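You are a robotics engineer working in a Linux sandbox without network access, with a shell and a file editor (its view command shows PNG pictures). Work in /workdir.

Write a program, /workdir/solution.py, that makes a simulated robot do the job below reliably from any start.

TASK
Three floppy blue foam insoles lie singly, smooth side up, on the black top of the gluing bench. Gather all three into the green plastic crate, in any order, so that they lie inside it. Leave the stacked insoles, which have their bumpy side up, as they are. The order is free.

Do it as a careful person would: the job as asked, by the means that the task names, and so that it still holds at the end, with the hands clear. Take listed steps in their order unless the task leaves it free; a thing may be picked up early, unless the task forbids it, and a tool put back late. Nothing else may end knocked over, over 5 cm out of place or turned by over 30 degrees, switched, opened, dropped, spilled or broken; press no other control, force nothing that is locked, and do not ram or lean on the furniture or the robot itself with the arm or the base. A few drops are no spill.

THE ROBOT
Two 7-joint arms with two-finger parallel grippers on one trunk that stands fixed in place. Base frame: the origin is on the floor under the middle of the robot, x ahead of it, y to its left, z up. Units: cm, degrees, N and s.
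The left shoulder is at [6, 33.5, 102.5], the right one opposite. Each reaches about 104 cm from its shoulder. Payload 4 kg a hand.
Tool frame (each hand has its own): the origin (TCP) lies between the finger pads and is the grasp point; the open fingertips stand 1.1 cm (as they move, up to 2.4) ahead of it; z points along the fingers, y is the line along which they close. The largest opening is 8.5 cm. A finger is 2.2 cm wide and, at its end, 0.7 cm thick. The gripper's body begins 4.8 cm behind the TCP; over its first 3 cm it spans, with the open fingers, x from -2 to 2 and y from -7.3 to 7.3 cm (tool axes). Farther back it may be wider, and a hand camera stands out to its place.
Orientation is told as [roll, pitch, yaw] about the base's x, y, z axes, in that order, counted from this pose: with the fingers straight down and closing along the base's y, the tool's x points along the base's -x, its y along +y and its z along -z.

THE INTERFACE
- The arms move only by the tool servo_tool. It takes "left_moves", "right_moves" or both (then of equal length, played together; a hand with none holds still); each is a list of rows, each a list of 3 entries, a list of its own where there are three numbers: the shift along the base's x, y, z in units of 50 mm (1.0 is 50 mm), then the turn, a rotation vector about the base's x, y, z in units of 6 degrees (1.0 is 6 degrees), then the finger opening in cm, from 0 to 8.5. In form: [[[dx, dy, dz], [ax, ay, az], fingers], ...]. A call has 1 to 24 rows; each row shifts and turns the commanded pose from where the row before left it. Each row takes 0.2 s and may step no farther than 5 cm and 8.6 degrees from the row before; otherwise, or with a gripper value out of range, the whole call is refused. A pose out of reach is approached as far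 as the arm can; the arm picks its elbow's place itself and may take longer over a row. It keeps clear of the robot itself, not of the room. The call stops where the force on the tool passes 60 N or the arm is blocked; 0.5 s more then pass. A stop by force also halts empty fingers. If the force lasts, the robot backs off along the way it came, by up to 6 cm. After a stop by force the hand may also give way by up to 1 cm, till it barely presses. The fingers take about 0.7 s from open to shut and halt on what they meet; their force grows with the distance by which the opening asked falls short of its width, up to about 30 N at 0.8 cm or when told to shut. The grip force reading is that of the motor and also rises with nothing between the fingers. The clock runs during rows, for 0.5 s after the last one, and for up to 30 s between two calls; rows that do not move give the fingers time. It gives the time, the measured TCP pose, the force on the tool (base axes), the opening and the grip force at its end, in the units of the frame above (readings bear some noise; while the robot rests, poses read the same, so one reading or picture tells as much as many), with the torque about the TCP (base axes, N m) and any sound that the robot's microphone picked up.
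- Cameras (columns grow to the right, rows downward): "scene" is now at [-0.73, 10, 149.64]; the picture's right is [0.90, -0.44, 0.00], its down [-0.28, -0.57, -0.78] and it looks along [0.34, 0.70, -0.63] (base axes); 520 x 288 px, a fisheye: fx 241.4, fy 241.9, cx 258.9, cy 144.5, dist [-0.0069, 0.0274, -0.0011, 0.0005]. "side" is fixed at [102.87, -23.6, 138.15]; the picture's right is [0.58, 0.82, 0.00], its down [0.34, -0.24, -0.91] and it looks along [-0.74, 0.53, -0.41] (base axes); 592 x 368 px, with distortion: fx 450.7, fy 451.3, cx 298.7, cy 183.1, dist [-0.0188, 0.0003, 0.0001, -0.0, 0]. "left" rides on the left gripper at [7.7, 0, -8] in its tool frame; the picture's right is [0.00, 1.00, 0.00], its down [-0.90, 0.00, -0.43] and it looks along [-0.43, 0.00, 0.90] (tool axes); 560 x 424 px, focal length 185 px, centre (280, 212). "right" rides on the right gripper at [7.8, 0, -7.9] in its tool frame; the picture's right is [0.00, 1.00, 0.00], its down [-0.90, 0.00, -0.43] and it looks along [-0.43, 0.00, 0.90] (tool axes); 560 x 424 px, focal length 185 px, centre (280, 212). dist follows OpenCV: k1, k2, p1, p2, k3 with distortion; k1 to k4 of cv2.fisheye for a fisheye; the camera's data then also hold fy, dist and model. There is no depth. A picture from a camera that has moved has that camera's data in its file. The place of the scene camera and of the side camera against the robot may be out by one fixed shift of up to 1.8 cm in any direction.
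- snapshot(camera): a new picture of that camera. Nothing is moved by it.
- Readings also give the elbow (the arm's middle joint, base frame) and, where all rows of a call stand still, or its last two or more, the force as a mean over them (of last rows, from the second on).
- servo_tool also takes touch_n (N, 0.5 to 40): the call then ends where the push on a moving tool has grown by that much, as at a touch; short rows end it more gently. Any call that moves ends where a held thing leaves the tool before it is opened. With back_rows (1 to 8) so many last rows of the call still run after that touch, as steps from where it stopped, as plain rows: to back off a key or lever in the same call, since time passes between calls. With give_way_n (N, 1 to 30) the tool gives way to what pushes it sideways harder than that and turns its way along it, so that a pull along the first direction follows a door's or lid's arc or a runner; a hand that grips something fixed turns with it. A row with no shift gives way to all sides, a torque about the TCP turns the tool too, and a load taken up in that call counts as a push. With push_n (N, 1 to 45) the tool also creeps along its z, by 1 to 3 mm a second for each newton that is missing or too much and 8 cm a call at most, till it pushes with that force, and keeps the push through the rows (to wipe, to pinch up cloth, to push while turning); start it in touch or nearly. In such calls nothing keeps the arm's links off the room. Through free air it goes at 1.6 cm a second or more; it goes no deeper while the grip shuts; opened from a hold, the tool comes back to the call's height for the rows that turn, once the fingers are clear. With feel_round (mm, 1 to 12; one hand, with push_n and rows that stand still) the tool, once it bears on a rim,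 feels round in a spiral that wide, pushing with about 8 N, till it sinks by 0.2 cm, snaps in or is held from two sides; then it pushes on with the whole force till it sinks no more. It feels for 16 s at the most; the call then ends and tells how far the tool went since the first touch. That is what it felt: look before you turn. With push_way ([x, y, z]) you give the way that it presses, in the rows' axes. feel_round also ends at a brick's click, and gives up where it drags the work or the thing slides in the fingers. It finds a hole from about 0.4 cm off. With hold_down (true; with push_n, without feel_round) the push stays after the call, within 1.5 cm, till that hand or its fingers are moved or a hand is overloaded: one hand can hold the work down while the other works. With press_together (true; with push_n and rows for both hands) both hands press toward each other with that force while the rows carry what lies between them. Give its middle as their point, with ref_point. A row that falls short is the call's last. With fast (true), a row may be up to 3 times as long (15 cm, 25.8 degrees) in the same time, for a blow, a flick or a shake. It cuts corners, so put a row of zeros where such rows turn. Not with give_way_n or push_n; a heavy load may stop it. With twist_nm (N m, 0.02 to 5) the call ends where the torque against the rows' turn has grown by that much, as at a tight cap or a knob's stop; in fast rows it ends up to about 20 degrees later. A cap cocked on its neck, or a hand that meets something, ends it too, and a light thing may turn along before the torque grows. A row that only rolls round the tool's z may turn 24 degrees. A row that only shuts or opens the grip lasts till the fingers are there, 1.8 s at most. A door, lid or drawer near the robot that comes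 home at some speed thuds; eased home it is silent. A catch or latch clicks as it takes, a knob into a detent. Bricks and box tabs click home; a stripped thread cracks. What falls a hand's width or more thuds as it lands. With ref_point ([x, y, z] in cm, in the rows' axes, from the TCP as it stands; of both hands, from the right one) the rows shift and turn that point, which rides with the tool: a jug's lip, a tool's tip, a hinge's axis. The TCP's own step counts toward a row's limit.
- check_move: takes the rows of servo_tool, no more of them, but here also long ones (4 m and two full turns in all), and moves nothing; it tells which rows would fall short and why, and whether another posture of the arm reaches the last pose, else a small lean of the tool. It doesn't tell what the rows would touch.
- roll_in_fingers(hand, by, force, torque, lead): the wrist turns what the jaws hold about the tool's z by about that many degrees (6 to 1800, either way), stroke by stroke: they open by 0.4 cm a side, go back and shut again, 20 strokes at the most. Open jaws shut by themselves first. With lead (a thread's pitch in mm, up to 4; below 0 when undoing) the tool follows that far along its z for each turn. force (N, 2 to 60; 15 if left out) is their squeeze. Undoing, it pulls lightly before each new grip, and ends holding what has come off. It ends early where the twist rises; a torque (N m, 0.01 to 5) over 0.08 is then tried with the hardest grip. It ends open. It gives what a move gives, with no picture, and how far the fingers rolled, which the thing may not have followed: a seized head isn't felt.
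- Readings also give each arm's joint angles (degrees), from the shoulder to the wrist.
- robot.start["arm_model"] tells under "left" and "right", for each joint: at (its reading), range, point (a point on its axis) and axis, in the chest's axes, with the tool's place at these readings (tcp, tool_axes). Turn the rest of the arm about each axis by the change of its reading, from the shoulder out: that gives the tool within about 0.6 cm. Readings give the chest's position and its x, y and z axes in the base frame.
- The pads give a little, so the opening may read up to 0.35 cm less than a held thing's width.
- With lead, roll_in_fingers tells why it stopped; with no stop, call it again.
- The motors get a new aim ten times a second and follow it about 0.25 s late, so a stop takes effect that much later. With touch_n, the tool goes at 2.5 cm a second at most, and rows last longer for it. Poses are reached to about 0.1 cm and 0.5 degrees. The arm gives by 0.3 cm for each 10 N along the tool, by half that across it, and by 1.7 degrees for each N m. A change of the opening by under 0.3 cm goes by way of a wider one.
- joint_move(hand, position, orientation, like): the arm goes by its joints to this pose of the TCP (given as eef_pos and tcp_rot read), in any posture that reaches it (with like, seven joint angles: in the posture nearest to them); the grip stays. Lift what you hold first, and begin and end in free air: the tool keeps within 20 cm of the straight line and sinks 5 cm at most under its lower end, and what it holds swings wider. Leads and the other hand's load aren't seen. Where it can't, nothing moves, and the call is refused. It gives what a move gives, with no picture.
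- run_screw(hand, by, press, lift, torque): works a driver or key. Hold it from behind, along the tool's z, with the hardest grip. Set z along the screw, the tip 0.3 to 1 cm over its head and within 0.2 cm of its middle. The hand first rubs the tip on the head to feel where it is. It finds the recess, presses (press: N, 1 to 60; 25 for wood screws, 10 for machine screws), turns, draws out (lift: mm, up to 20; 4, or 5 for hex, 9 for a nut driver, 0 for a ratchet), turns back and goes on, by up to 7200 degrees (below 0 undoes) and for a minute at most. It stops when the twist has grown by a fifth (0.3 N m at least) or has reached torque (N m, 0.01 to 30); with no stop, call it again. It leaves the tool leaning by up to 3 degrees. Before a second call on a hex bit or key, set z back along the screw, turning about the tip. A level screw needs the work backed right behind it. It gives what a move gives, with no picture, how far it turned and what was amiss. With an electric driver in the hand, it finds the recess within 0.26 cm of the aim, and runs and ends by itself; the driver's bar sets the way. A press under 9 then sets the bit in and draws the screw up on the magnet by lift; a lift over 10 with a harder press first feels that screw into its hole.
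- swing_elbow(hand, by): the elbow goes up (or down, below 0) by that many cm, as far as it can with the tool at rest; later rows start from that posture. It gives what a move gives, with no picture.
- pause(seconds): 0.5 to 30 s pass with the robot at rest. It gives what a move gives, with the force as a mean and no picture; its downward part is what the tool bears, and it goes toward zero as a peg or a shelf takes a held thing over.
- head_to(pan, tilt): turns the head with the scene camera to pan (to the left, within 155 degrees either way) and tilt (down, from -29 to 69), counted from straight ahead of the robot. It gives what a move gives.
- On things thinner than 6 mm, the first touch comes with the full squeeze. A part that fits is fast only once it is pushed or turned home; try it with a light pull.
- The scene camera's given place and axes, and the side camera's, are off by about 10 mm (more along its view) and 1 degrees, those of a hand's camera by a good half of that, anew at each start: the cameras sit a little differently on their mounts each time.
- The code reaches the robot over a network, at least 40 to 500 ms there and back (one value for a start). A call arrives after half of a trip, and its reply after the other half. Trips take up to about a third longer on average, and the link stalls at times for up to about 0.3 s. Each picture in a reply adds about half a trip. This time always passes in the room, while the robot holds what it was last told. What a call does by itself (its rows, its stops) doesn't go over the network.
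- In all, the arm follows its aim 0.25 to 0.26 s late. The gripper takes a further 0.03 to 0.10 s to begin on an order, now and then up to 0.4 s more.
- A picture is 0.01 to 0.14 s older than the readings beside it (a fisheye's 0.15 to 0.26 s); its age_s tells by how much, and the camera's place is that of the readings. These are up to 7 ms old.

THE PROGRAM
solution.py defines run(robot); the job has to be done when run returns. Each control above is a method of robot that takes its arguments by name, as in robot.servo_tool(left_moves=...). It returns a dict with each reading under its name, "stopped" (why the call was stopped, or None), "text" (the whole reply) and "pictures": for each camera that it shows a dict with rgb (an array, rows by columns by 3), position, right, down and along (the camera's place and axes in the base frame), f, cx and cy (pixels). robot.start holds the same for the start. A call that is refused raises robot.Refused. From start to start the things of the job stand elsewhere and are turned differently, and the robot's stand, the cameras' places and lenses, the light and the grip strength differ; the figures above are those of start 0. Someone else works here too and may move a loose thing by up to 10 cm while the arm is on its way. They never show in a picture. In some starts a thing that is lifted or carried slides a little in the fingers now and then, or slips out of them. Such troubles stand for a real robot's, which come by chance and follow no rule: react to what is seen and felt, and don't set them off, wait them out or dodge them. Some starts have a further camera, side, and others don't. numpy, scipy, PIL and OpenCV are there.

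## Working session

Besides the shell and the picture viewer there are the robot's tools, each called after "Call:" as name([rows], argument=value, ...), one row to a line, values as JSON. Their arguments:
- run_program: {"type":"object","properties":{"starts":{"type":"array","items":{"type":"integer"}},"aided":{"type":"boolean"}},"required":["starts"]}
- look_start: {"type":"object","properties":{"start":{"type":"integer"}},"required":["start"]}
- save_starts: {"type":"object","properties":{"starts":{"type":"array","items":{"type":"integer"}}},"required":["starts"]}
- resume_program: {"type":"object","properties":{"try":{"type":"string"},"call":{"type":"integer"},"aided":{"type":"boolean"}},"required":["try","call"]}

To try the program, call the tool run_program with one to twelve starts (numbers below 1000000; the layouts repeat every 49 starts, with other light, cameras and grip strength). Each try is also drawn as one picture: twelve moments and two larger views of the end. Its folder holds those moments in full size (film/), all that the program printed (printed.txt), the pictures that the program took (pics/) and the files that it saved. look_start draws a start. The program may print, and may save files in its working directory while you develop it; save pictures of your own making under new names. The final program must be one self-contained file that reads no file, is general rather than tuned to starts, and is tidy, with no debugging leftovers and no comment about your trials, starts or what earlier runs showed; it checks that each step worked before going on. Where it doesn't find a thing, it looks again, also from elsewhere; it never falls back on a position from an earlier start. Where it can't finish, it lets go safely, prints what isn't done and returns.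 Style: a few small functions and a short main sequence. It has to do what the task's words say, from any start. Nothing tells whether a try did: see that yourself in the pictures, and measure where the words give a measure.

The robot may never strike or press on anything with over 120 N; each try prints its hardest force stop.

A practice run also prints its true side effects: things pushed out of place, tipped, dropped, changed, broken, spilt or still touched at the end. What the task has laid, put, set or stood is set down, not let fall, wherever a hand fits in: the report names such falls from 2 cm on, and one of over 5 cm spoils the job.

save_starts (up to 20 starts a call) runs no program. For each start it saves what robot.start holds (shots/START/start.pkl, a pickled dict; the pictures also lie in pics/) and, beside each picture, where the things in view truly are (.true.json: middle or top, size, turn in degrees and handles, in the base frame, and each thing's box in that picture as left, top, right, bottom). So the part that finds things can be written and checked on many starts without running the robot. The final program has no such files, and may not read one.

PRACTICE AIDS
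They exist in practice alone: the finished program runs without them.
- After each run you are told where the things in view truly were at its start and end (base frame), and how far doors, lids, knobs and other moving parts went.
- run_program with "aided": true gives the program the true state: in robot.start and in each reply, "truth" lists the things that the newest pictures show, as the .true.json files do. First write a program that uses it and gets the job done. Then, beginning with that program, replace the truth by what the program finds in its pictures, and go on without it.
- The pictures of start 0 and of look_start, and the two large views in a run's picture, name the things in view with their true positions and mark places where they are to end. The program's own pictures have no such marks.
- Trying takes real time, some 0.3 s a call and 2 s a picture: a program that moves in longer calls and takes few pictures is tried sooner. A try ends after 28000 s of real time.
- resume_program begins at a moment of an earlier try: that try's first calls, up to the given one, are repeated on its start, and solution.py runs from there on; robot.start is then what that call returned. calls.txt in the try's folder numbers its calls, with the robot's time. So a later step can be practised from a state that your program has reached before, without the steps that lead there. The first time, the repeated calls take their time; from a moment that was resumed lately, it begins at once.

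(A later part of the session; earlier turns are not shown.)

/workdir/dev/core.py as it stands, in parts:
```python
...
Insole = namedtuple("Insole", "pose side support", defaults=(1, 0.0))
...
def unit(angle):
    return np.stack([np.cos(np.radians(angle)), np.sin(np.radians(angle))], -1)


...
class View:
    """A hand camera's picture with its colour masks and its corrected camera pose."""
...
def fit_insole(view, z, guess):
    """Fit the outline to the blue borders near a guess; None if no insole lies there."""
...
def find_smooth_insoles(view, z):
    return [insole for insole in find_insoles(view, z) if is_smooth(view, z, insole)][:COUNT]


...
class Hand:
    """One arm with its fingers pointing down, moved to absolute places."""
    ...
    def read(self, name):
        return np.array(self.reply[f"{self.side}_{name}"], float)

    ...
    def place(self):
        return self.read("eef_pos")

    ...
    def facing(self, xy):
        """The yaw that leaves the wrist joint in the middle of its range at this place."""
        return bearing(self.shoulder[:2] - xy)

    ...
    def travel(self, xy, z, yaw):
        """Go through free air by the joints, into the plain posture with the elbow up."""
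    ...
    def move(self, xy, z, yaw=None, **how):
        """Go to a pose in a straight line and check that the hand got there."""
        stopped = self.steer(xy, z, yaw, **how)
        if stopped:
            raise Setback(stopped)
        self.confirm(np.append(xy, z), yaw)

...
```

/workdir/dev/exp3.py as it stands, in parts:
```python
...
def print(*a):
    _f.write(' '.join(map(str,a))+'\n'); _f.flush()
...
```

View /workdir/dev/m1.png

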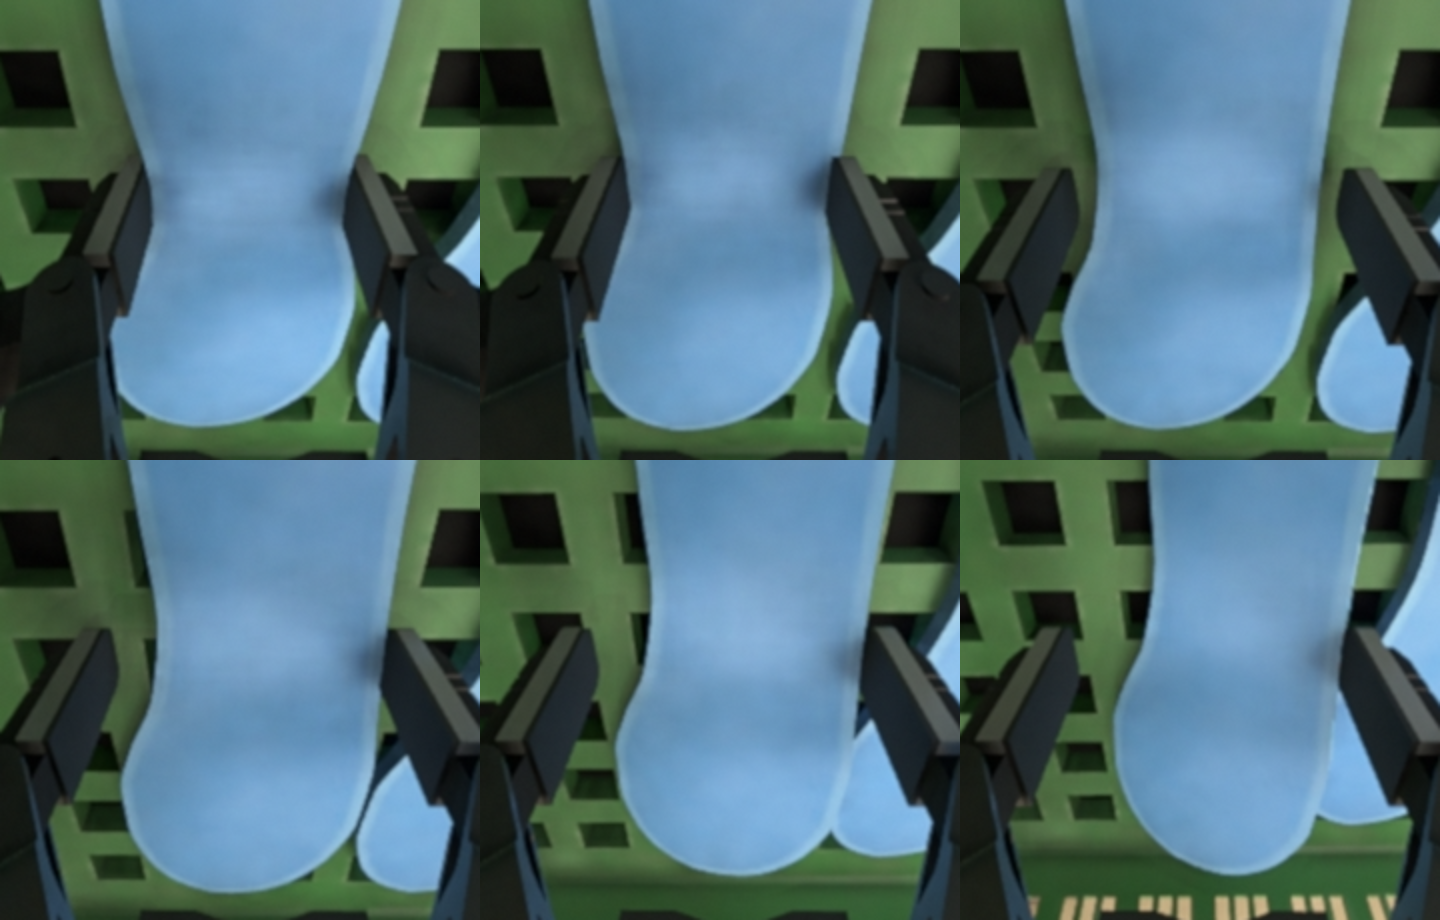

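```bash
cd /workdir && cat > solution.py <<'E'
def show(robot,tag):
    r=robot.snapshot(camera='left')
    print(tag,[(t['centre'],t['top_z']) for t in r['truth'] if '43 right' in t['name'] and t['centre'][1]>83])
def run(robot):
    robot.pause(seconds=3); show(robot,'pause')
    r=robot.servo_tool(left_moves=[[[0,0,-0.08],[0,0,0],7.8]]*2); show(robot,'down')
    for i in range(3):
        r=robot.servo_tool(left_moves=[[[0,0,0.3],[0,0,0],7.8]]); show(robot,'up')
E
```

```text
(no output)
```

Call:
resume_program(try="runs/010_start4", call=77, aided=true)

```text
start 4: the program ran to its end; ended at 160 s after 10 calls; force stops 0; side effects: insole is still touched; picture: runs/014_start4/film.png
truly, at the start (base frame, cm): size 43 right insole middle [44.4, 28.0, 72.5]; spare crate top [41.1, 78.3, 73.2], turned 71.0 degrees; size 43 right insole middle [44.4, 40.0, 72.5]; size 43 right insole middle [44.4, 16.0, 72.5]
truly, at the end (base frame, cm): size 43 right insole middle [40.6, 79.0, 73.7]; spare crate top [41.1, 78.3, 73.2], turned 71.0 degrees; size 43 right insole middle [44.4, 40.0, 72.5]; size 43 right insole middle [43.9, 88.0, 75.8]; spare crate middle [41.1, 78.3, 82.0], turned 71.0 degrees; temperature dial middle [63.2, 128.3, 83.1], turned to 0.0 degrees (shut -45.0, open 45.0)
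truly, parts that move: temperature dial turns from -45 (shut) to 45 (open) degrees: 0 at the start, 0 to 0 on the way, 0 at the end
pause [([44.0, 88.7, 73.9], 74.7)]
down [([44.0, 88.7, 73.8], 74.4)]
up [([44.0, 88.6, 74.2], 75.3)]
up [([43.9, 88.4, 74.9], 77.0)]
up [([43.9, 88.0, 75.8], 78.9)]
```

```bash
cd /workdir && cat > dev/stick.py <<'E'
import numpy as np
def show(robot,tag):
    r=robot.snapshot(camera='left')
    print(tag,[(t['centre'],t['top_z']) for t in r['truth'] if '43 right' in t['name'] and t['centre'][1]>83])
def mv(robot,d,w,n=1,rot=(0,0,0),**k):
    r=robot.servo_tool(left_moves=[[[x/5/n for x in d],[x/6/n for x in rot],w]]*n,**k); return r
def ups(robot,w=7.8):
    for i in range(3):
        mv(robot,[0,0,1.2],w); show(robot,'up')
E
cat dev/stick.py > solution.py; cat >> solution.py <<'E'
def run(robot):
    r=mv(robot,[0,0,-1.6],7.8,5,touch_n=2); print(r['left_eef_pos'],r['left_wrist_force'],r['stopped']); show(robot,'down')
    mv(robot,[0,0,0],8.5,2); show(robot,'open')
    ups(robot,8.5)
E
```

```text
(no output)
```

Call:
resume_program(try="runs/010_start4", call=77, aided=true)

```text
start 4: the program ran to its end; ended at 158 s after 10 calls; force stops 0; side effects: insole is still touched; picture: runs/015_start4/film.png
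truly, at the start (base frame, cm): size 43 right insole middle [44.4, 28.0, 72.5]; spare crate top [41.1, 78.3, 73.2], turned 71.0 degrees; size 43 right insole middle [44.4, 40.0, 72.5]; size 43 right insole middle [44.4, 16.0, 72.5]
truly, at the end (base frame, cm): size 43 right insole middle [40.6, 79.0, 73.7]; spare crate top [41.1, 78.3, 73.2], turned 71.0 degrees; size 43 right insole middle [44.4, 40.0, 72.5]; size 43 right insole middle [43.7, 87.9, 75.4]; spare crate middle [41.1, 78.3, 82.0], turned 71.0 degrees; temperature dial middle [63.2, 128.3, 83.1], turned to 0.0 degrees (shut -45.0, open 45.0)
truly, parts that move: temperature dial turns from -45 (shut) to 45 (open) degrees: 0 at the start, 0 to 0 on the way, 0 at the end
[46.45, 87.92, 74.76] [0.0, -0.8, 2.2] stopped in row 5 (left hand): the force on the tool changed by as much as was asked; the commanded pose now lies on the row's line, as far along as the tool got
down [([44.0, 88.7, 73.9], 74.8)]
open [([44.0, 88.4, 73.7], 74.1)]
up [([43.9, 88.3, 74.1], 75.2)]
up [([43.8, 88.1, 74.7], 76.5)]
up [([43.7, 87.9, 75.4], 77.9)]
```

```bash
cd /workdir && cat > dev/cyc.py <<'E'

def run(robot):
    f=open('log.txt','w')
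    def P(*a): f.write(' '.join(map(str,a))+'\n'); f.flush()
    global PINCH
    hs=[Hand(robot,'left'),Hand(robot,'right')]
    h,idle=hs
    spot = idle.shoulder[:2] + 33 * unit(idle.outward * 35)
    idle.travel(spot, 114, idle.facing(spot))
    def snap():
        r=robot.snapshot(camera='left')
        return View(r['pictures']['left'],np.zeros(6)),[t for t in r['truth'] if '43 right' in t['name']]
    h.travel(np.array([36,23.]),104,177)
    v,T=snap()
    ins=sorted(find_smooth_insoles(v,72.9),key=lambda i:i.pose[1])[1]
    h.move(ins.pose[:2],80,ins.pose[2])
    v,T=snap(); ins=fit_insole(v,72.9,ins)
    rng=np.random.default_rng(int(abs(robot.start['left_eef_pos'][0])*100))
    for k in range(45):
        PINCH=[4.9,5.3,5.7][k%3]
        xy,yaw=ins.pose[:2]+rng.normal(0,.1,2),ins.pose[2]
        try:
            h.move(xy,76,yaw,opening=8.5); h.move(xy,73.3,yaw,step=1)
            h.move(xy,74.05,yaw,opening=PINCH,rows=4); w0=h.read('grip_width'),h.read('grip_force')
            h.move(xy,90); h.move(xy+[0,10],100,yaw+50); h.move(np.array([42,22.2]),90,177); h.move(np.array([42,22.2]),78,177)
            h.move(np.array([42,22.2]),74.45,177,step=0.6); w1=h.read('grip_width'),h.read('grip_force')
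            h.move(h.place[:2],h.place[2],opening=7.8,rows=4)
            h.move(h.place[:2],77.5)
            v,T=snap(); t=min(T,key=lambda t:abs(t['centre'][1]-23))
            P(k,PINCH,*w0,*w1,t['centre'],t['top_z'],'STUCK' if t['top_z']>73.4 else '')
            while t['top_z']>73.4 and h.place[2]<95:
                h.move(h.place[:2],h.place[2]+1.5); v,T=snap(); t=min(T,key=lambda t:abs(t['centre'][1]-23)); P('    ',h.place[2],t['centre'],t['top_z'])
            n=fit_insole(v,72.9,Insole(np.array([42,22.2,177]),1))
            if n is None:
                h.move(h.place[:2],100); v,T=snap(); n=min(find_smooth_insoles(v,72.9),key=lambda i:abs(i.pose[1]-22)); h.move(n.pose[:2],80,n.pose[2])
            ins=n
        except Setback as e:
            P('setback',e); break
E
cat dev/core.py dev/cyc.py > solution.py
```

```text
(no output)
```

Call:
run_program(starts=[0,5,6,7], aided=true)

```text
start 0: the program ran to its end; ended at 747 s after 599 calls; force stops 0; side effects: none; picture: runs/016_start0/film.png
truly, at the start (base frame, cm): size 43 right insole middle [39.4, 23.0, 72.5]; spare crate top [31.9, 77.8, 73.2], turned -52.0 degrees; size 43 right insole middle [39.4, 35.0, 72.5]; size 43 right insole middle [39.4, 11.0, 72.5]
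truly, at the end (base frame, cm): size 43 right insole middle [41.8, 21.4, 72.4]; spare crate top [31.9, 77.8, 73.2], turned -52.0 degrees; size 43 right insole middle [39.4, 35.0, 72.5]; size 43 right insole middle [39.5, 22.9, 73.2]; size 41 left insole middle [75.2, 22.6, 75.2]; size 41 left insole middle [75.0, 20.6, 75.0]; size 41 left insole middle [75.7, 18.5, 74.4]; size 41 right insole middle [75.5, 32.1, 75.6]; size 41 right insole middle [75.1, 33.7, 75.4]; size 41 right insole middle [75.8, 35.3, 75.3]; size 41 left insole middle [77.3, 16.0, 73.6]; size 41 right insole middle [76.7, 37.0, 75.1]; size 41 right insole middle [77.5, 38.7, 74.7]
truly, parts that move: glue roller turns from 0 (shut) to 360 (open) degrees: 0 at the start, 0 to 0 on the way, 0 at the end

start 5: the program ran to its end; ended at 132 s after 75 calls; force stops 0; side effects: none; picture: runs/016_start5/film.png
truly, at the start (base frame, cm): size 43 right insole middle [39.4, 23.0, 72.5]; spare crate top [28.3, 76.7, 73.2], turned 17.0 degrees; size 43 right insole middle [39.4, 35.0, 72.5]; size 43 right insole middle [39.4, 11.0, 72.5]
truly, at the end (base frame, cm): size 43 right insole middle [40.2, 23.5, 72.5]; spare crate top [28.3, 76.7, 73.2], turned 17.0 degrees; size 43 right insole middle [39.4, 35.0, 72.5]; size 43 right insole middle [39.4, 11.0, 72.5]; size 41 left insole middle [75.0, 20.6, 75.0]; size 41 left insole middle [75.2, 22.6, 75.2]; size 41 left insole middle [75.7, 18.5, 74.4]; size 41 right insole middle [75.5, 32.1, 75.6]; size 41 right insole middle [75.1, 33.7, 75.4]; size 41 left insole middle [77.3, 16.0, 73.6]; size 41 right insole middle [75.8, 35.3, 75.3]; size 41 right insole middle [76.7, 37.0, 75.1]; size 41 right insole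 middle [77.5, 38.7, 74.7]; size 41 right insole middle [78.4, 40.5, 74.0]; size 41 left insole middle [82.2, 12.7, 75.6]; glue roller middle [85.3, 30.6, 85.9], turned to 0.0 degrees (shut 0.0, open 360.0)
truly, parts that move: glue roller turns from 0 (shut) to 360 (open) degrees: 0 at the start, 0 to 0 on the way, 0 at the end

start 6: the program ran to its end; ended at 851 s after 500 calls; force stops 0; side effects: none; picture: runs/016_start6/film.png
truly, at the start (base frame, cm): size 43 right insole middle [39.4, 23.0, 72.5]; spare crate top [33.4, 75.3, 73.2], turned -12.0 degrees; size 43 right insole middle [39.4, 35.0, 72.5]; size 43 right insole middle [39.4, 11.0, 72.5]
truly, at the end (base frame, cm): size 43 right insole middle [39.5, 22.9, 72.5]; size 43 right insole middle [39.4, 35.0, 72.5]; size 43 right insole middle [39.4, 11.0, 72.5]; size 41 left insole middle [75.0, 20.6, 75.0]; size 41 left insole middle [75.2, 22.6, 75.2]; size 41 left insole middle [75.7, 18.5, 74.4]; size 41 right insole middle [75.5, 32.1, 75.6]; size 41 right insole middle [75.1, 33.7, 75.4]; size 41 left insole middle [77.3, 16.0, 73.6]; size 41 right insole middle [75.8, 35.3, 75.3]; size 41 right insole middle [76.7, 37.0, 75.1]; size 41 right insole middle [77.5, 38.7, 74.7]; size 41 right insole middle [78.4, 40.5, 74.0]; size 41 left insole middle [82.2, 12.7, 75.6]; glue roller middle [85.3, 30.6, 85.9], turned to 0.0 degrees (shut 0.0, open 360.0)
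truly, parts that move: glue roller turns from 0 (shut) to 360 (open) degrees: 0 at the start, 0 to 0 on the way, 0 at the end

start 7: the program ran to its end; ended at 486 s after 300 calls; force stops 0; side effects: none; picture: runs/016_start7/film.png
truly, at the start (base frame, cm): size 43 right insole middle [39.4, 23.0, 72.5]; spare crate top [29.9, 75.1, 73.2], turned 166.0 degrees; size 43 right insole middle [39.4, 35.0, 72.5]; size 43 right insole middle [39.4, 11.0, 72.5]
truly, at the end (base frame, cm): size 43 right insole middle [40.0, 17.3, 73.0]; spare crate top [29.9, 75.1, 73.2], turned 166.0 degrees; size 43 right insole middle [39.4, 35.0, 72.5]; size 43 right insole middle [39.4, 11.0, 72.5]; size 41 left insole middle [75.0, 20.6, 75.0]; size 41 left insole middle [75.7, 18.5, 74.4]; size 41 left insole middle [75.2, 22.6, 75.2]; size 41 left insole middle [77.3, 16.0, 73.6]; size 41 right insole middle [75.5, 32.1, 75.6]; size 41 left insole middle [82.2, 12.7, 75.6]; size 41 right insole middle [75.1, 33.7, 75.4]; size 41 right insole middle [75.8, 35.3, 75.3]; size 41 right insole middle [76.7, 37.0, 75.1]
truly, parts that move: glue roller turns from 0 (shut) to 360 (open) degrees: 0 at the start, 0 to 0 on the way, 0 at the end
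```

```bash
cd /workdir; head -12 runs/016_start0/log.txt; wc -l runs/016_*/log.txt; grep -A4 'STUCK\|setback' runs/016_*/log.txt | cut -c10-120 | grep 'STUCK\|     \|setback'
```

```text
0 4.9 5.32 16.2 5.32 15.9 [39.7, 22.8, 72.5] 72.9 
1 5.3 5.69 12.5 5.62 12.4 [39.7, 22.9, 72.5] 72.9 
2 5.7 5.95 9.7 5.95 9.6 [39.7, 22.8, 72.5] 72.9 
3 4.9 5.33 16.9 5.33 15.8 [39.4, 23.1, 72.5] 72.9 
4 5.3 5.67 13.2 5.67 12.5 [39.7, 22.8, 72.5] 72.9 
5 5.7 5.96 9.5 5.96 9.8 [39.6, 22.8, 72.5] 72.9 
6 4.9 5.31 16.2 5.29 15.7 [39.7, 23.0, 72.5] 72.9 
7 5.3 5.66 12.8 5.66 12.9 [39.4, 22.9, 72.5] 72.9 
8 5.7 6.0 8.4 6.0 8.4 [39.7, 23.0, 72.5] 72.9 
9 4.9 5.34 16.1 5.34 15.8 [39.7, 22.8, 72.5] 72.9 
10 5.3 5.63 13.0 5.63 12.5 [39.6, 22.0, 72.5] 72.9 
11 5.7 5.93 9.4 5.93 9.5 [39.4, 23.0, 72.5] 72.9 
  93 runs/016_start0/log.txt
   7 runs/016_start5/log.txt
  45 runs/016_start6/log.txt
  37 runs/016_start7/log.txt
 182 total
start0/log.txt:41 5.7 5.98 9.5 5.98 9.2 [39.7, 21.7, 74.3] 77.0 STUCK
start0/log.txt-     79.1 [39.5, 21.1, 75.1] 78.6
start0/log.txt-     80.56 [39.5, 20.3, 75.9] 80.5
start0/log.txt-     82.11 [38.4, 17.7, 76.6] 81.1
start0/log.txt-     83.56 [40.8, 20.5, 72.6] 73.9
start0/log.txt:42 4.9 5.32 16.9 5.3 14.8 [39.9, 21.6, 73.3] 73.8 STUCK
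start0/log.txt-     78.98 [39.9, 21.6, 73.3] 73.8
start0/log.txt-     80.39 [39.9, 21.6, 73.3] 73.8
start0/log.txt-     82.05 [39.9, 21.6, 73.3] 73.8
start0/log.txt-     83.54 [39.9, 21.6, 73.3] 73.8
start0/log.txt:43 5.3 6.22 24.5 5.7 12.5 [39.3, 22.8, 73.2] 73.8 STUCK
start0/log.txt-     78.92 [39.3, 22.8, 73.2] 73.8
start0/log.txt-     80.5 [39.3, 22.8, 73.2] 73.8
start0/log.txt-     81.93 [39.3, 22.8, 73.2] 73.8
start0/log.txt-     83.49 [39.3, 22.8, 73.2] 73.8
start0/log.txt:44 5.7 6.19 18.0 5.98 10.2 [39.5, 22.9, 73.2] 73.7 STUCK
start0/log.txt-     78.93 [39.5, 22.9, 73.2] 73.7
start0/log.txt-     80.53 [39.5, 22.9, 73.2] 73.7
start0/log.txt-     81.99 [39.5, 22.9, 73.2] 73.7
start0/log.txt-     83.41 [39.5, 22.9, 73.2] 73.7
start5/log.txt:setback stopped in row 3 (left hand): the held thing left the tool; the commanded pose is now th
start7/log.txt:23 5.7 6.01 8.9 6.01 8.9 [39.3, 22.2, 74.3] 76.9 STUCK
start7/log.txt-     79.15 [39.4, 21.5, 75.1] 78.7
start7/log.txt-     80.58 [39.4, 20.9, 75.8] 80.3
start7/log.txt-     81.97 [40.0, 17.4, 73.0] 74.0
start7/log.txt-     83.5 [40.0, 17.4, 73.0] 73.9
start7/log.txt:setback stopped in row 3 (left hand): the held thing left the tool; the commanded pose is now th
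```

```bash
cd /workdir; cat runs/016_start5/log.txt; tail -12 runs/016_start5/calls.txt; tail -11 runs/016_start7/log.txt; tail -12 runs/016_start7/calls.txt; grep -n -B3 -m1 STUCK runs/016_start0/log.txt
```

```text
0 4.9 5.31 16.0 5.31 15.9 [40.1, 22.7, 72.5] 72.9 
1 5.3 5.67 13.5 5.63 12.7 [40.2, 22.7, 72.5] 72.9 
2 5.7 6.02 9.4 6.02 9.2 [40.2, 22.8, 72.5] 72.9 
3 4.9 5.41 15.7 5.33 15.8 [40.4, 22.8, 72.5] 72.9 
4 5.3 5.67 13.0 5.6 12.2 [40.1, 23.2, 72.5] 72.9 
5 5.7 6.03 10.4 5.81 3.6 [40.3, 23.9, 72.5] 72.9 
setback stopped in row 3 (left hand): the held thing left the tool; the commanded pose is now the measured one
64 114.0 s servo_tool
65 116.1 s servo_tool
66 118.4 s servo_tool
67 119.9 s servo_tool
68 121.9 s servo_tool
69 124.2 s servo_tool
70 125.4 s servo_tool
71 125.7 s snapshot
72 127.4 s servo_tool
73 128.8 s servo_tool
74 130.5 s servo_tool
75 131.8 s servo_tool
     81.97 [40.0, 17.4, 73.0] 74.0
     83.5 [40.0, 17.4, 73.0] 73.9
     84.96 [40.0, 17.4, 73.0] 73.9
     86.69 [40.0, 17.4, 73.0] 73.9
     88.24 [40.0, 17.4, 73.0] 73.9
     89.85 [40.0, 17.4, 73.0] 73.9
     91.19 [40.0, 17.4, 73.0] 73.9
     92.7 [40.0, 17.4, 73.0] 73.9
     94.18 [40.0, 17.4, 73.0] 73.9
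     95.56 [40.0, 17.4, 73.0] 73.9
setback stopped in row 3 (left hand): the held thing left the tool; the commanded pose is now the measured one
289 472.1 s snapshot
290 473.4 s servo_tool
291 473.7 s snapshot
292 474.9 s servo_tool
293 475.2 s snapshot
294 476.7 s servo_tool
295 477.1 s snapshot
296 480.7 s servo_tool
297 481.9 s servo_tool
298 483.3 s servo_tool
299 485.0 s servo_tool
300 486.3 s servo_tool
39-38 5.7 5.97 9.4 5.97 9.8 [39.5, 23.0, 72.5] 72.9 
40-39 4.9 5.36 15.7 5.33 15.7 [39.6, 22.8, 72.5] 72.9 
41-40 5.3 5.68 13.1 5.68 12.3 [39.5, 22.9, 72.5] 72.9 
42:41 5.7 5.98 9.5 5.98 9.2 [39.7, 21.7, 74.3] 77.0 STUCK
```

View /workdir/runs/016_start5/film.png

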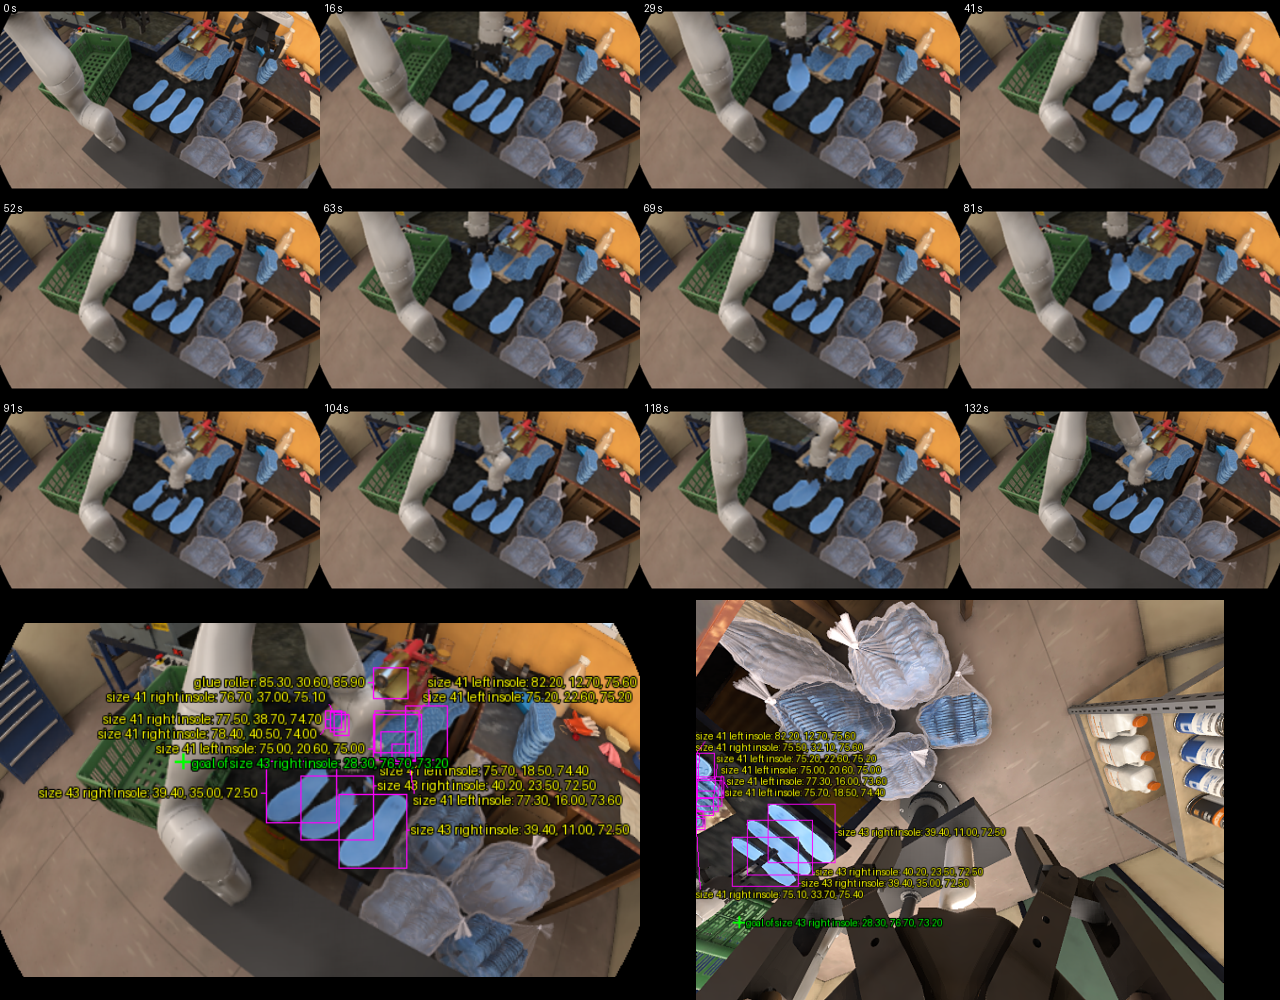

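```bash
cd /workdir && cat dev/stick.py > solution.py; cat >> solution.py <<'E'
def run(robot):
    for w in (7.2,6.6,6.0,5.3): mv(robot,[0,0,0],w)
    show(robot,'pinched')
    for w in (5.9,6.5,7.1,7.8): mv(robot,[0,0,0],w)
    show(robot,'open')
    ups(robot,7.8)
E
```

```text
(no output)
```

Call:
resume_program(try="runs/010_start4", call=77, aided=true)

```text
start 4: the program ran to its end; ended at 164 s after 16 calls; force stops 0; side effects: none; picture: runs/017_start4/film.png
truly, at the start (base frame, cm): size 43 right insole middle [44.4, 28.0, 72.5]; spare crate top [41.1, 78.3, 73.2], turned 71.0 degrees; size 43 right insole middle [44.4, 40.0, 72.5]; size 43 right insole middle [44.4, 16.0, 72.5]
truly, at the end (base frame, cm): size 43 right insole middle [40.6, 79.0, 73.7]; spare crate top [41.1, 78.3, 73.2], turned 71.0 degrees; size 43 right insole middle [44.4, 40.0, 72.5]; size 43 right insole middle [43.8, 88.6, 73.7]; spare crate middle [41.1, 78.3, 82.0], turned 71.0 degrees; temperature dial middle [63.2, 128.3, 83.1], turned to 0.0 degrees (shut -45.0, open 45.0)
truly, parts that move: temperature dial turns from -45 (shut) to 45 (open) degrees: 0 at the start, 0 to 0 on the way, 0 at the end
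pinched [([44.3, 89.5, 73.8], 74.3)]
open [([44.0, 88.7, 73.9], 74.7)]
up [([43.8, 88.6, 73.7], 74.1)]
up [([43.8, 88.6, 73.7], 74.1)]
up [([43.8, 88.6, 73.7], 74.1)]
```

```bash
cd /workdir && cat dev/stick.py > solution.py; cat >> solution.py <<'E'
def run(robot):
    a=np.radians(161.3); u=np.array([np.cos(a),np.sin(a),0]); v=np.array([-np.sin(a),np.cos(a),0])
    mv(robot,[0,0,0.8],7.8); show(robot,'up')
    mv(robot,u*1.5,7.8,2); show(robot,'toe')
    mv(robot,-u*3,7.8,3); show(robot,'heel')
    mv(robot,u*1.5,7.8,2); show(robot,'back')
    mv(robot,[0,0,0],7.8,2,rot=(0,0,15)); show(robot,'twist')
    mv(robot,[0,0,0],7.8,4,rot=(0,0,-30)); show(robot,'twist')
    mv(robot,[0,0,0],7.8,2,rot=(0,0,15)); show(robot,'twist')
    ups(robot,7.8)
E
```

```text
(no output)
```

Call:
resume_program(try="runs/010_start4", call=77, aided=true)

```text
start 4: the program ran to its end; ended at 163 s after 20 calls; force stops 0; side effects: none; picture: runs/018_start4/film.png
truly, at the start (base frame, cm): size 43 right insole middle [44.4, 28.0, 72.5]; spare crate top [41.1, 78.3, 73.2], turned 71.0 degrees; size 43 right insole middle [44.4, 40.0, 72.5]; size 43 right insole middle [44.4, 16.0, 72.5]
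truly, at the end (base frame, cm): size 43 right insole middle [40.6, 79.0, 73.7]; spare crate top [41.1, 78.3, 73.2], turned 71.0 degrees; size 43 right insole middle [44.4, 40.0, 72.5]; size 43 right insole middle [44.6, 88.1, 73.9]; spare crate middle [41.1, 78.3, 82.0], turned 71.0 degrees; temperature dial middle [63.2, 128.3, 83.1], turned to 0.0 degrees (shut -45.0, open 45.0)
truly, parts that move: temperature dial turns from -45 (shut) to 45 (open) degrees: 0 at the start, 0 to 0 on the way, 0 at the end
up [([44.0, 88.6, 74.2], 75.5)]
toe [([42.8, 89.1, 74.3], 75.5)]
heel [([44.6, 88.1, 73.9], 74.7)]
back [([44.6, 88.1, 73.9], 74.7)]
twist [([44.6, 88.1, 73.9], 74.7)]
twist [([44.6, 88.1, 73.9], 74.7)]
twist [([44.6, 88.1, 73.9], 74.7)]
up [([44.6, 88.1, 73.9], 74.7)]
up [([44.6, 88.1, 73.9], 74.7)]
up [([44.6, 88.1, 73.9], 74.7)]
```

```bash
cd /workdir; sed -n 266,271p runs/016_start7/calls.txt; sed -n 464,469p runs/016_start0/calls.txt; sed -i "s/t\['centre'\]\[1\]>83/abs(t['centre'][1]-Y)<7/" dev/stick.py; cat dev/stick.py > solution.py; cat >> solution.py <<'E'
Y=23
def run(robot):
    a=np.radians(177); u=np.array([np.cos(a),np.sin(a),0]); v=np.array([-np.sin(a),np.cos(a),0])
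    mv(robot,[0,0,0.8],7.8); show(robot,'up')
    mv(robot,u*1.5,7.8,2); show(robot,'toe')
    mv(robot,-u*3,7.8,3); show(robot,'heel')
    mv(robot,u*1.5,7.8,2); show(robot,'back')
    ups(robot,7.8)
E
```

```text
266 453.1 s servo_tool
267 454.9 s servo_tool
268 455.9 s servo_tool
269 456.3 s snapshot
270 457.5 s servo_tool
271 457.9 s snapshot
464 646.2 s servo_tool
465 648.0 s servo_tool
466 648.8 s servo_tool
467 648.9 s snapshot
468 649.8 s servo_tool
469 649.9 s snapshot
```

Call:
resume_program(try="runs/016_start7", call=267, aided=true)

```text
start 7: the program ran to its end; ended at 467 s after 14 calls; force stops 0; side effects: insole is still touched; picture: runs/019_start7/film.png
truly, at the start (base frame, cm): size 43 right insole middle [39.4, 23.0, 72.5]; spare crate top [29.9, 75.1, 73.2], turned 166.0 degrees; size 43 right insole middle [39.4, 35.0, 72.5]; size 43 right insole middle [39.4, 11.0, 72.5]
truly, at the end (base frame, cm): size 43 right insole middle [39.2, 21.6, 75.0]; size 43 right insole middle [39.4, 35.0, 72.5]; size 43 right insole middle [39.4, 11.0, 72.5]; size 41 left insole middle [75.0, 20.6, 75.0]; size 41 left insole middle [75.2, 22.6, 75.2]; size 41 left insole middle [75.7, 18.5, 74.4]; size 41 right insole middle [75.5, 32.1, 75.6]; size 41 right insole middle [75.1, 33.7, 75.4]; size 41 left insole middle [77.3, 16.0, 73.6]; size 41 right insole middle [75.8, 35.3, 75.3]; size 41 right insole middle [76.7, 37.0, 75.1]; size 41 right insole middle [77.5, 38.7, 74.7]; size 41 right insole middle [78.4, 40.5, 74.0]; size 41 left insole middle [82.2, 12.7, 75.6]; glue roller middle [85.3, 30.6, 85.9], turned to 0.0 degrees (shut 0.0, open 360.0)
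truly, parts that move: glue roller turns from 0 (shut) to 360 (open) degrees: 0 at the start, 0 to 0 on the way, 0 at the end
up [([39.3, 22.6, 73.1], 74.4)]
toe [([38.0, 22.7, 73.1], 74.5)]
heel [([40.0, 22.2, 73.0], 74.2)]
back [([39.1, 22.4, 73.0], 74.3)]
up [([39.0, 22.2, 73.7], 75.7)]
up [([39.1, 22.0, 74.3], 77.0)]
up [([39.2, 21.6, 75.0], 78.5)]
```

Call:
resume_program(try="runs/016_start0", call=465, aided=true)

```text
start 0: the program ran to its end; ended at 655 s after 14 calls; force stops 0; side effects: insole is still touched; picture: runs/020_start0/film.png
truly, at the start (base frame, cm): size 43 right insole middle [39.4, 23.0, 72.5]; spare crate top [31.9, 77.8, 73.2], turned -52.0 degrees; size 43 right insole middle [39.4, 35.0, 72.5]; size 43 right insole middle [39.4, 11.0, 72.5]
truly, at the end (base frame, cm): size 43 right insole middle [39.2, 21.1, 75.0]; spare crate top [31.9, 77.8, 73.2], turned -52.0 degrees; size 43 right insole middle [39.4, 35.0, 72.5]; size 43 right insole middle [39.4, 11.0, 72.5]; size 41 left insole middle [75.0, 20.6, 75.0]; size 41 left insole middle [75.2, 22.6, 75.2]; size 41 left insole middle [75.7, 18.5, 74.4]; size 41 right insole middle [75.5, 32.1, 75.6]; size 41 right insole middle [75.1, 33.7, 75.4]; size 41 left insole middle [77.3, 16.0, 73.6]; size 41 right insole middle [75.8, 35.3, 75.3]; size 41 right insole middle [76.7, 37.0, 75.1]; size 41 right insole middle [77.5, 38.7, 74.7]; size 41 right insole middle [78.4, 40.5, 74.0]; size 41 left insole middle [82.2, 12.7, 75.6]; glue roller middle [85.3, 30.6, 85.9], turned to 0.0 degrees (shut 0.0, open 360.0)
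truly, parts that move: glue roller turns from 0 (shut) to 360 (open) degrees: 0 at the start, 0 to 0 on the way, 0 at the end
up [([39.7, 22.2, 73.1], 74.4)]
toe [([38.3, 22.3, 73.1], 74.3)]
heel [([40.6, 21.9, 73.1], 74.4)]
back [([39.5, 22.0, 73.0], 74.3)]
up [([39.5, 21.9, 73.6], 75.7)]
up [([39.4, 21.6, 74.3], 77.2)]
up [([39.2, 21.1, 75.0], 78.4)]
```

```bash
cd /workdir; cat dev/stick.py > solution.py; cat >> solution.py <<'E'
Y=23
def run(robot):
    for k in range(3):
        robot.servo_tool(left_moves=[[[0,0,0],[0,0,0],w] for w in (7.2,6.6,6.0,5.3,5.3)]); show(robot,'pinched')
        robot.servo_tool(left_moves=[[[0,0,0],[0,0,0],w] for w in (5.9,6.5,7.1,7.8)]); show(robot,'open')
        mv(robot,[0,0,2.5],7.8); show(robot,'up')
        mv(robot,[0,0,-2.5],7.8,3)
    mv(robot,[0,0,2.5],7.8); show(robot,'up')
E
```

```text
(no output)
```

Call:
resume_program(try="runs/016_start7", call=267, aided=true)

```text
start 7: the program ran to its end; ended at 484 s after 23 calls; force stops 0; side effects: none; picture: runs/021_start7/film.png
truly, at the start (base frame, cm): size 43 right insole middle [39.4, 23.0, 72.5]; spare crate top [29.9, 75.1, 73.2], turned 166.0 degrees; size 43 right insole middle [39.4, 35.0, 72.5]; size 43 right insole middle [39.4, 11.0, 72.5]
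truly, at the end (base frame, cm): size 43 right insole middle [39.3, 22.5, 72.5]; size 43 right insole middle [39.4, 35.0, 72.5]; size 43 right insole middle [39.4, 11.0, 72.5]; size 41 left insole middle [75.0, 20.6, 75.0]; size 41 left insole middle [75.2, 22.6, 75.2]; size 41 left insole middle [75.7, 18.5, 74.4]; size 41 right insole middle [75.5, 32.1, 75.6]; size 41 right insole middle [75.1, 33.7, 75.4]; size 41 left insole middle [77.3, 16.0, 73.6]; size 41 right insole middle [75.8, 35.3, 75.3]; size 41 right insole middle [76.7, 37.0, 75.1]; size 41 right insole middle [77.5, 38.7, 74.7]; size 41 right insole middle [78.4, 40.5, 74.0]; size 41 left insole middle [82.2, 12.7, 75.6]
pinched [([39.3, 23.3, 72.6], 73.1)]
open [([39.4, 23.9, 72.5], 72.9)]
up [([39.4, 23.9, 72.5], 72.9)]
pinched [([39.4, 23.7, 72.6], 73.2)]
open [([39.4, 23.8, 72.5], 72.9)]
up [([39.4, 23.8, 72.5], 72.9)]
pinched [([39.4, 23.5, 72.6], 73.2)]
open [([39.4, 22.6, 72.8], 73.8)]
up [([39.3, 22.5, 72.5], 72.9)]
up [([39.3, 22.5, 72.5], 72.9)]
```

Call:
resume_program(try="runs/016_start0", call=465, aided=true)

```text
start 0: the program ran to its end; ended at 672 s after 23 calls; force stops 0; side effects: insole is still touched; picture: runs/022_start0/film.png
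truly, at the start (base frame, cm): size 43 right insole middle [39.4, 23.0, 72.5]; spare crate top [31.9, 77.8, 73.2], turned -52.0 degrees; size 43 right insole middle [39.4, 35.0, 72.5]; size 43 right insole middle [39.4, 11.0, 72.5]
truly, at the end (base frame, cm): size 43 right insole middle [40.0, 21.9, 74.0]; spare crate top [31.9, 77.8, 73.2], turned -52.0 degrees; size 43 right insole middle [39.4, 35.0, 72.5]; size 43 right insole middle [39.4, 11.0, 72.5]; size 41 left insole middle [75.0, 20.6, 75.0]; size 41 left insole middle [75.2, 22.6, 75.2]; size 41 left insole middle [75.7, 18.5, 74.4]; size 41 right insole middle [75.5, 32.1, 75.6]; size 41 right insole middle [75.1, 33.7, 75.4]; size 41 left insole middle [77.3, 16.0, 73.6]; size 41 right insole middle [75.8, 35.3, 75.3]; size 41 right insole middle [76.7, 37.0, 75.1]; size 41 right insole middle [77.5, 38.7, 74.7]; size 41 right insole middle [78.4, 40.5, 74.0]; size 41 left insole middle [82.2, 12.7, 75.6]
truly, parts that move: glue roller turns from 0 (shut) to 360 (open) degrees: 0 at the start, 0 to 0 on the way, 0 at the end
pinched [([39.8, 23.1, 72.5], 73.0)]
open [([39.7, 22.1, 72.8], 73.8)]
up [([39.7, 21.8, 74.0], 76.3)]
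pinched [([40.0, 23.2, 72.6], 73.2)]
open [([40.0, 22.2, 72.8], 73.9)]
up [([40.1, 21.9, 74.0], 76.6)]
pinched [([40.4, 23.4, 72.6], 73.1)]
open [([40.1, 22.4, 72.7], 73.6)]
up [([40.0, 21.8, 74.0], 76.6)]
up [([40.0, 21.9, 74.0], 76.5)]
```

```bash
cd /workdir; cat dev/stick.py > solution.py; cat >> solution.py <<'E'
Y=23
def run(robot):
    mv(robot,[0,0,2.5],7.8); show(robot,'up')
    robot.servo_tool(left_moves=[[[0,0,0],[0,0,0],w] for w in (6.8,5.8,4.8,3.8,3.5)]); show(robot,'narrow')
    r=mv(robot,[0,0,-2.5],3.5,8,touch_n=2.5); print(r['left_eef_pos'],r['left_wrist_force'],r['left_grip_width'],bool(r['stopped'])); show(robot,'down')
    r=robot.servo_tool(left_moves=[[[0,0,0],[0,0,0],w] for w in np.linspace(3.9,6,7).tolist()],push_n=3); print(r['left_eef_pos'],r['left_wrist_force'],r['left_grip_width'],r['stopped']); show(robot,'spread')
    ups(robot,6)
E
```

```text
(no output)
```

Call:
resume_program(try="runs/016_start0", call=465, aided=true)

```text
start 0: the program ran to its end; ended at 659 s after 14 calls; force stops 0; side effects: insole is still touched; picture: runs/023_start0/film.png
truly, at the start (base frame, cm): size 43 right insole middle [39.4, 23.0, 72.5]; spare crate top [31.9, 77.8, 73.2], turned -52.0 degrees; size 43 right insole middle [39.4, 35.0, 72.5]; size 43 right insole middle [39.4, 11.0, 72.5]
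truly, at the end (base frame, cm): size 43 right insole middle [39.7, 22.6, 74.2]; spare crate top [31.9, 77.8, 73.2], turned -52.0 degrees; size 43 right insole middle [39.4, 35.0, 72.5]; size 43 right insole middle [39.4, 11.0, 72.5]; size 41 left insole middle [75.0, 20.6, 75.0]; size 41 left insole middle [75.2, 22.6, 75.2]; size 41 left insole middle [75.7, 18.5, 74.4]; size 41 right insole middle [75.5, 32.1, 75.6]; size 41 right insole middle [75.1, 33.7, 75.4]; size 41 left insole middle [77.3, 16.0, 73.6]; size 41 right insole middle [75.8, 35.3, 75.3]; size 41 right insole middle [76.7, 37.0, 75.1]; size 41 right insole middle [77.5, 38.7, 74.7]; size 41 right insole middle [78.4, 40.5, 74.0]; size 41 left insole middle [82.2, 12.7, 75.6]; glue roller middle [85.3, 30.6, 85.9], turned to 0.0 degrees (shut 0.0, open 360.0)
truly, parts that move: glue roller turns from 0 (shut) to 360 (open) degrees: 0 at the start, 0 to 0 on the way, 0 at the end
up [([39.7, 21.9, 73.9], 76.3)]
narrow [([39.9, 24.2, 73.4], 75.3)]
[42.03, 22.08, 75.17] [0.2, -0.5, 2.5] 3.54 True
down [([40.0, 24.4, 72.6], 73.2)]
[42.05, 22.05, 74.62] [-1.0, -0.6, 1.4] 6.03 None
spread [([39.8, 23.1, 72.5], 73.0)]
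up [([39.7, 23.1, 73.0], 74.2)]
up [([39.7, 22.9, 73.6], 75.7)]
up [([39.7, 22.6, 74.2], 77.0)]
```

Call:
resume_program(try="runs/016_start7", call=267, aided=true)

```text
start 7: the program ran to its end; ended at 470 s after 14 calls; force stops 0; side effects: none; picture: runs/024_start7/film.png
truly, at the start (base frame, cm): size 43 right insole middle [39.4, 23.0, 72.5]; spare crate top [29.9, 75.1, 73.2], turned 166.0 degrees; size 43 right insole middle [39.4, 35.0, 72.5]; size 43 right insole middle [39.4, 11.0, 72.5]
truly, at the end (base frame, cm): size 43 right insole middle [39.3, 22.4, 72.5]; size 43 right insole middle [39.4, 35.0, 72.5]; size 43 right insole middle [39.4, 11.0, 72.5]; size 41 left insole middle [75.0, 20.6, 75.0]; size 41 left insole middle [75.2, 22.6, 75.2]; size 41 left insole middle [75.7, 18.5, 74.4]; size 41 right insole middle [75.5, 32.1, 75.6]; size 41 right insole middle [75.1, 33.7, 75.4]; size 41 left insole middle [77.3, 16.0, 73.6]; size 41 right insole middle [75.8, 35.3, 75.3]; size 41 right insole middle [76.7, 37.0, 75.1]; size 41 right insole middle [77.5, 38.7, 74.7]; size 41 right insole middle [78.4, 40.5, 74.0]; size 41 left insole middle [82.2, 12.7, 75.6]; glue roller middle [85.3, 30.6, 85.9], turned to 0.0 degrees (shut 0.0, open 360.0)
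truly, parts that move: glue roller turns from 0 (shut) to 360 (open) degrees: 0 at the start, 0 to 0 on the way, 0 at the end
up [([39.3, 22.4, 72.5], 72.9)]
narrow [([39.3, 22.4, 72.5], 72.9)]
[41.68, 22.43, 75.19] [-0.2, 0.2, 1.7] 3.52 True
down [([39.3, 22.4, 72.5], 72.9)]
[41.67, 22.43, 74.72] [0.9, -1.2, 0.1] 6.08 None
spread [([39.3, 22.4, 72.5], 72.9)]
up [([39.3, 22.4, 72.5], 72.9)]
up [([39.3, 22.4, 72.5], 72.9)]
up [([39.3, 22.4, 72.5], 72.9)]
```

```bash
cd /workdir; cat dev/stick.py > solution.py; cat >> solution.py <<'E'
Y=23
def run(robot):
    mv(robot,[0,0,2.5],7.8); show(robot,'up')
    robot.servo_tool(left_moves=[[[0,0,0],[0,0,0],w] for w in (6.8,5.8,4.8,3.8,3.5)]); show(robot,'narrow')
    r=mv(robot,[0,0,-2.5],3.5,8,touch_n=2.5); print(r['left_eef_pos'],r['left_wrist_force'],r['left_grip_width'],bool(r['stopped'])); show(robot,'down')
    r=robot.servo_tool(left_moves=[[[0,0,0],[0,0,0],w] for w in np.linspace(3.9,6,7).tolist()],push_n=8); print(r['left_eef_pos'],r['left_wrist_force'],r['left_grip_width'],r['stopped']); show(robot,'spread')
    for i in range(9):
        r=mv(robot,[0,0,1.2],6); show(robot,r['left_eef_pos'][2])
E
```

```text
(no output)
```

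Call:
resume_program(try="runs/016_start0", call=465, aided=true)

```text
start 0: the program ran to its end; ended at 665 s after 26 calls; force stops 0; side effects: none; picture: runs/025_start0/film.png
truly, at the start (base frame, cm): size 43 right insole middle [39.4, 23.0, 72.5]; spare crate top [31.9, 77.8, 73.2], turned -52.0 degrees; size 43 right insole middle [39.4, 35.0, 72.5]; size 43 right insole middle [39.4, 11.0, 72.5]
truly, at the end (base frame, cm): size 43 right insole middle [37.4, 15.7, 73.2]; spare crate top [31.9, 77.8, 73.2], turned -52.0 degrees; size 43 right insole middle [39.4, 35.0, 72.5]; size 43 right insole middle [39.4, 11.0, 72.5]; size 41 left insole middle [75.0, 20.6, 75.0]; size 41 left insole middle [75.2, 22.6, 75.2]; size 41 left insole middle [75.7, 18.5, 74.4]; size 41 right insole middle [75.5, 32.1, 75.6]; size 41 right insole middle [75.1, 33.7, 75.4]; size 41 right insole middle [75.8, 35.3, 75.3]; size 41 left insole middle [77.3, 16.0, 73.6]; size 41 right insole middle [76.7, 37.0, 75.1]; size 41 right insole middle [77.5, 38.7, 74.7]; size 41 right insole middle [78.4, 40.5, 74.0]; size 41 left insole middle [82.2, 12.7, 75.6]; glue roller middle [85.3, 30.6, 85.9], turned to 0.0 degrees (shut 0.0, open 360.0)
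truly, parts that move: glue roller turns from 0 (shut) to 360 (open) degrees: 0 at the start, 0 to 0 on the way, 0 at the end
up [([39.7, 21.9, 73.9], 76.3)]
narrow [([39.9, 24.2, 73.4], 75.3)]
[42.03, 22.08, 75.17] [0.2, -0.5, 2.5] 3.54 True
down [([40.0, 24.4, 72.6], 73.2)]
[42.11, 22.12, 74.39] [-0.1, 1.1, 4.4] 6.15 None
spread [([39.8, 23.4, 72.5], 73.0)]
75.3 [([39.7, 23.1, 72.8], 73.7)]
76.53 [([39.7, 22.9, 73.4], 75.1)]
77.74 [([39.7, 22.7, 74.0], 76.5)]
78.96 [([39.5, 22.3, 74.7], 78.0)]
80.14 [([39.2, 21.6, 75.4], 79.3)]
81.4 [([39.2, 20.7, 76.0], 80.7)]
82.64 []
83.75 []
84.99 []
```

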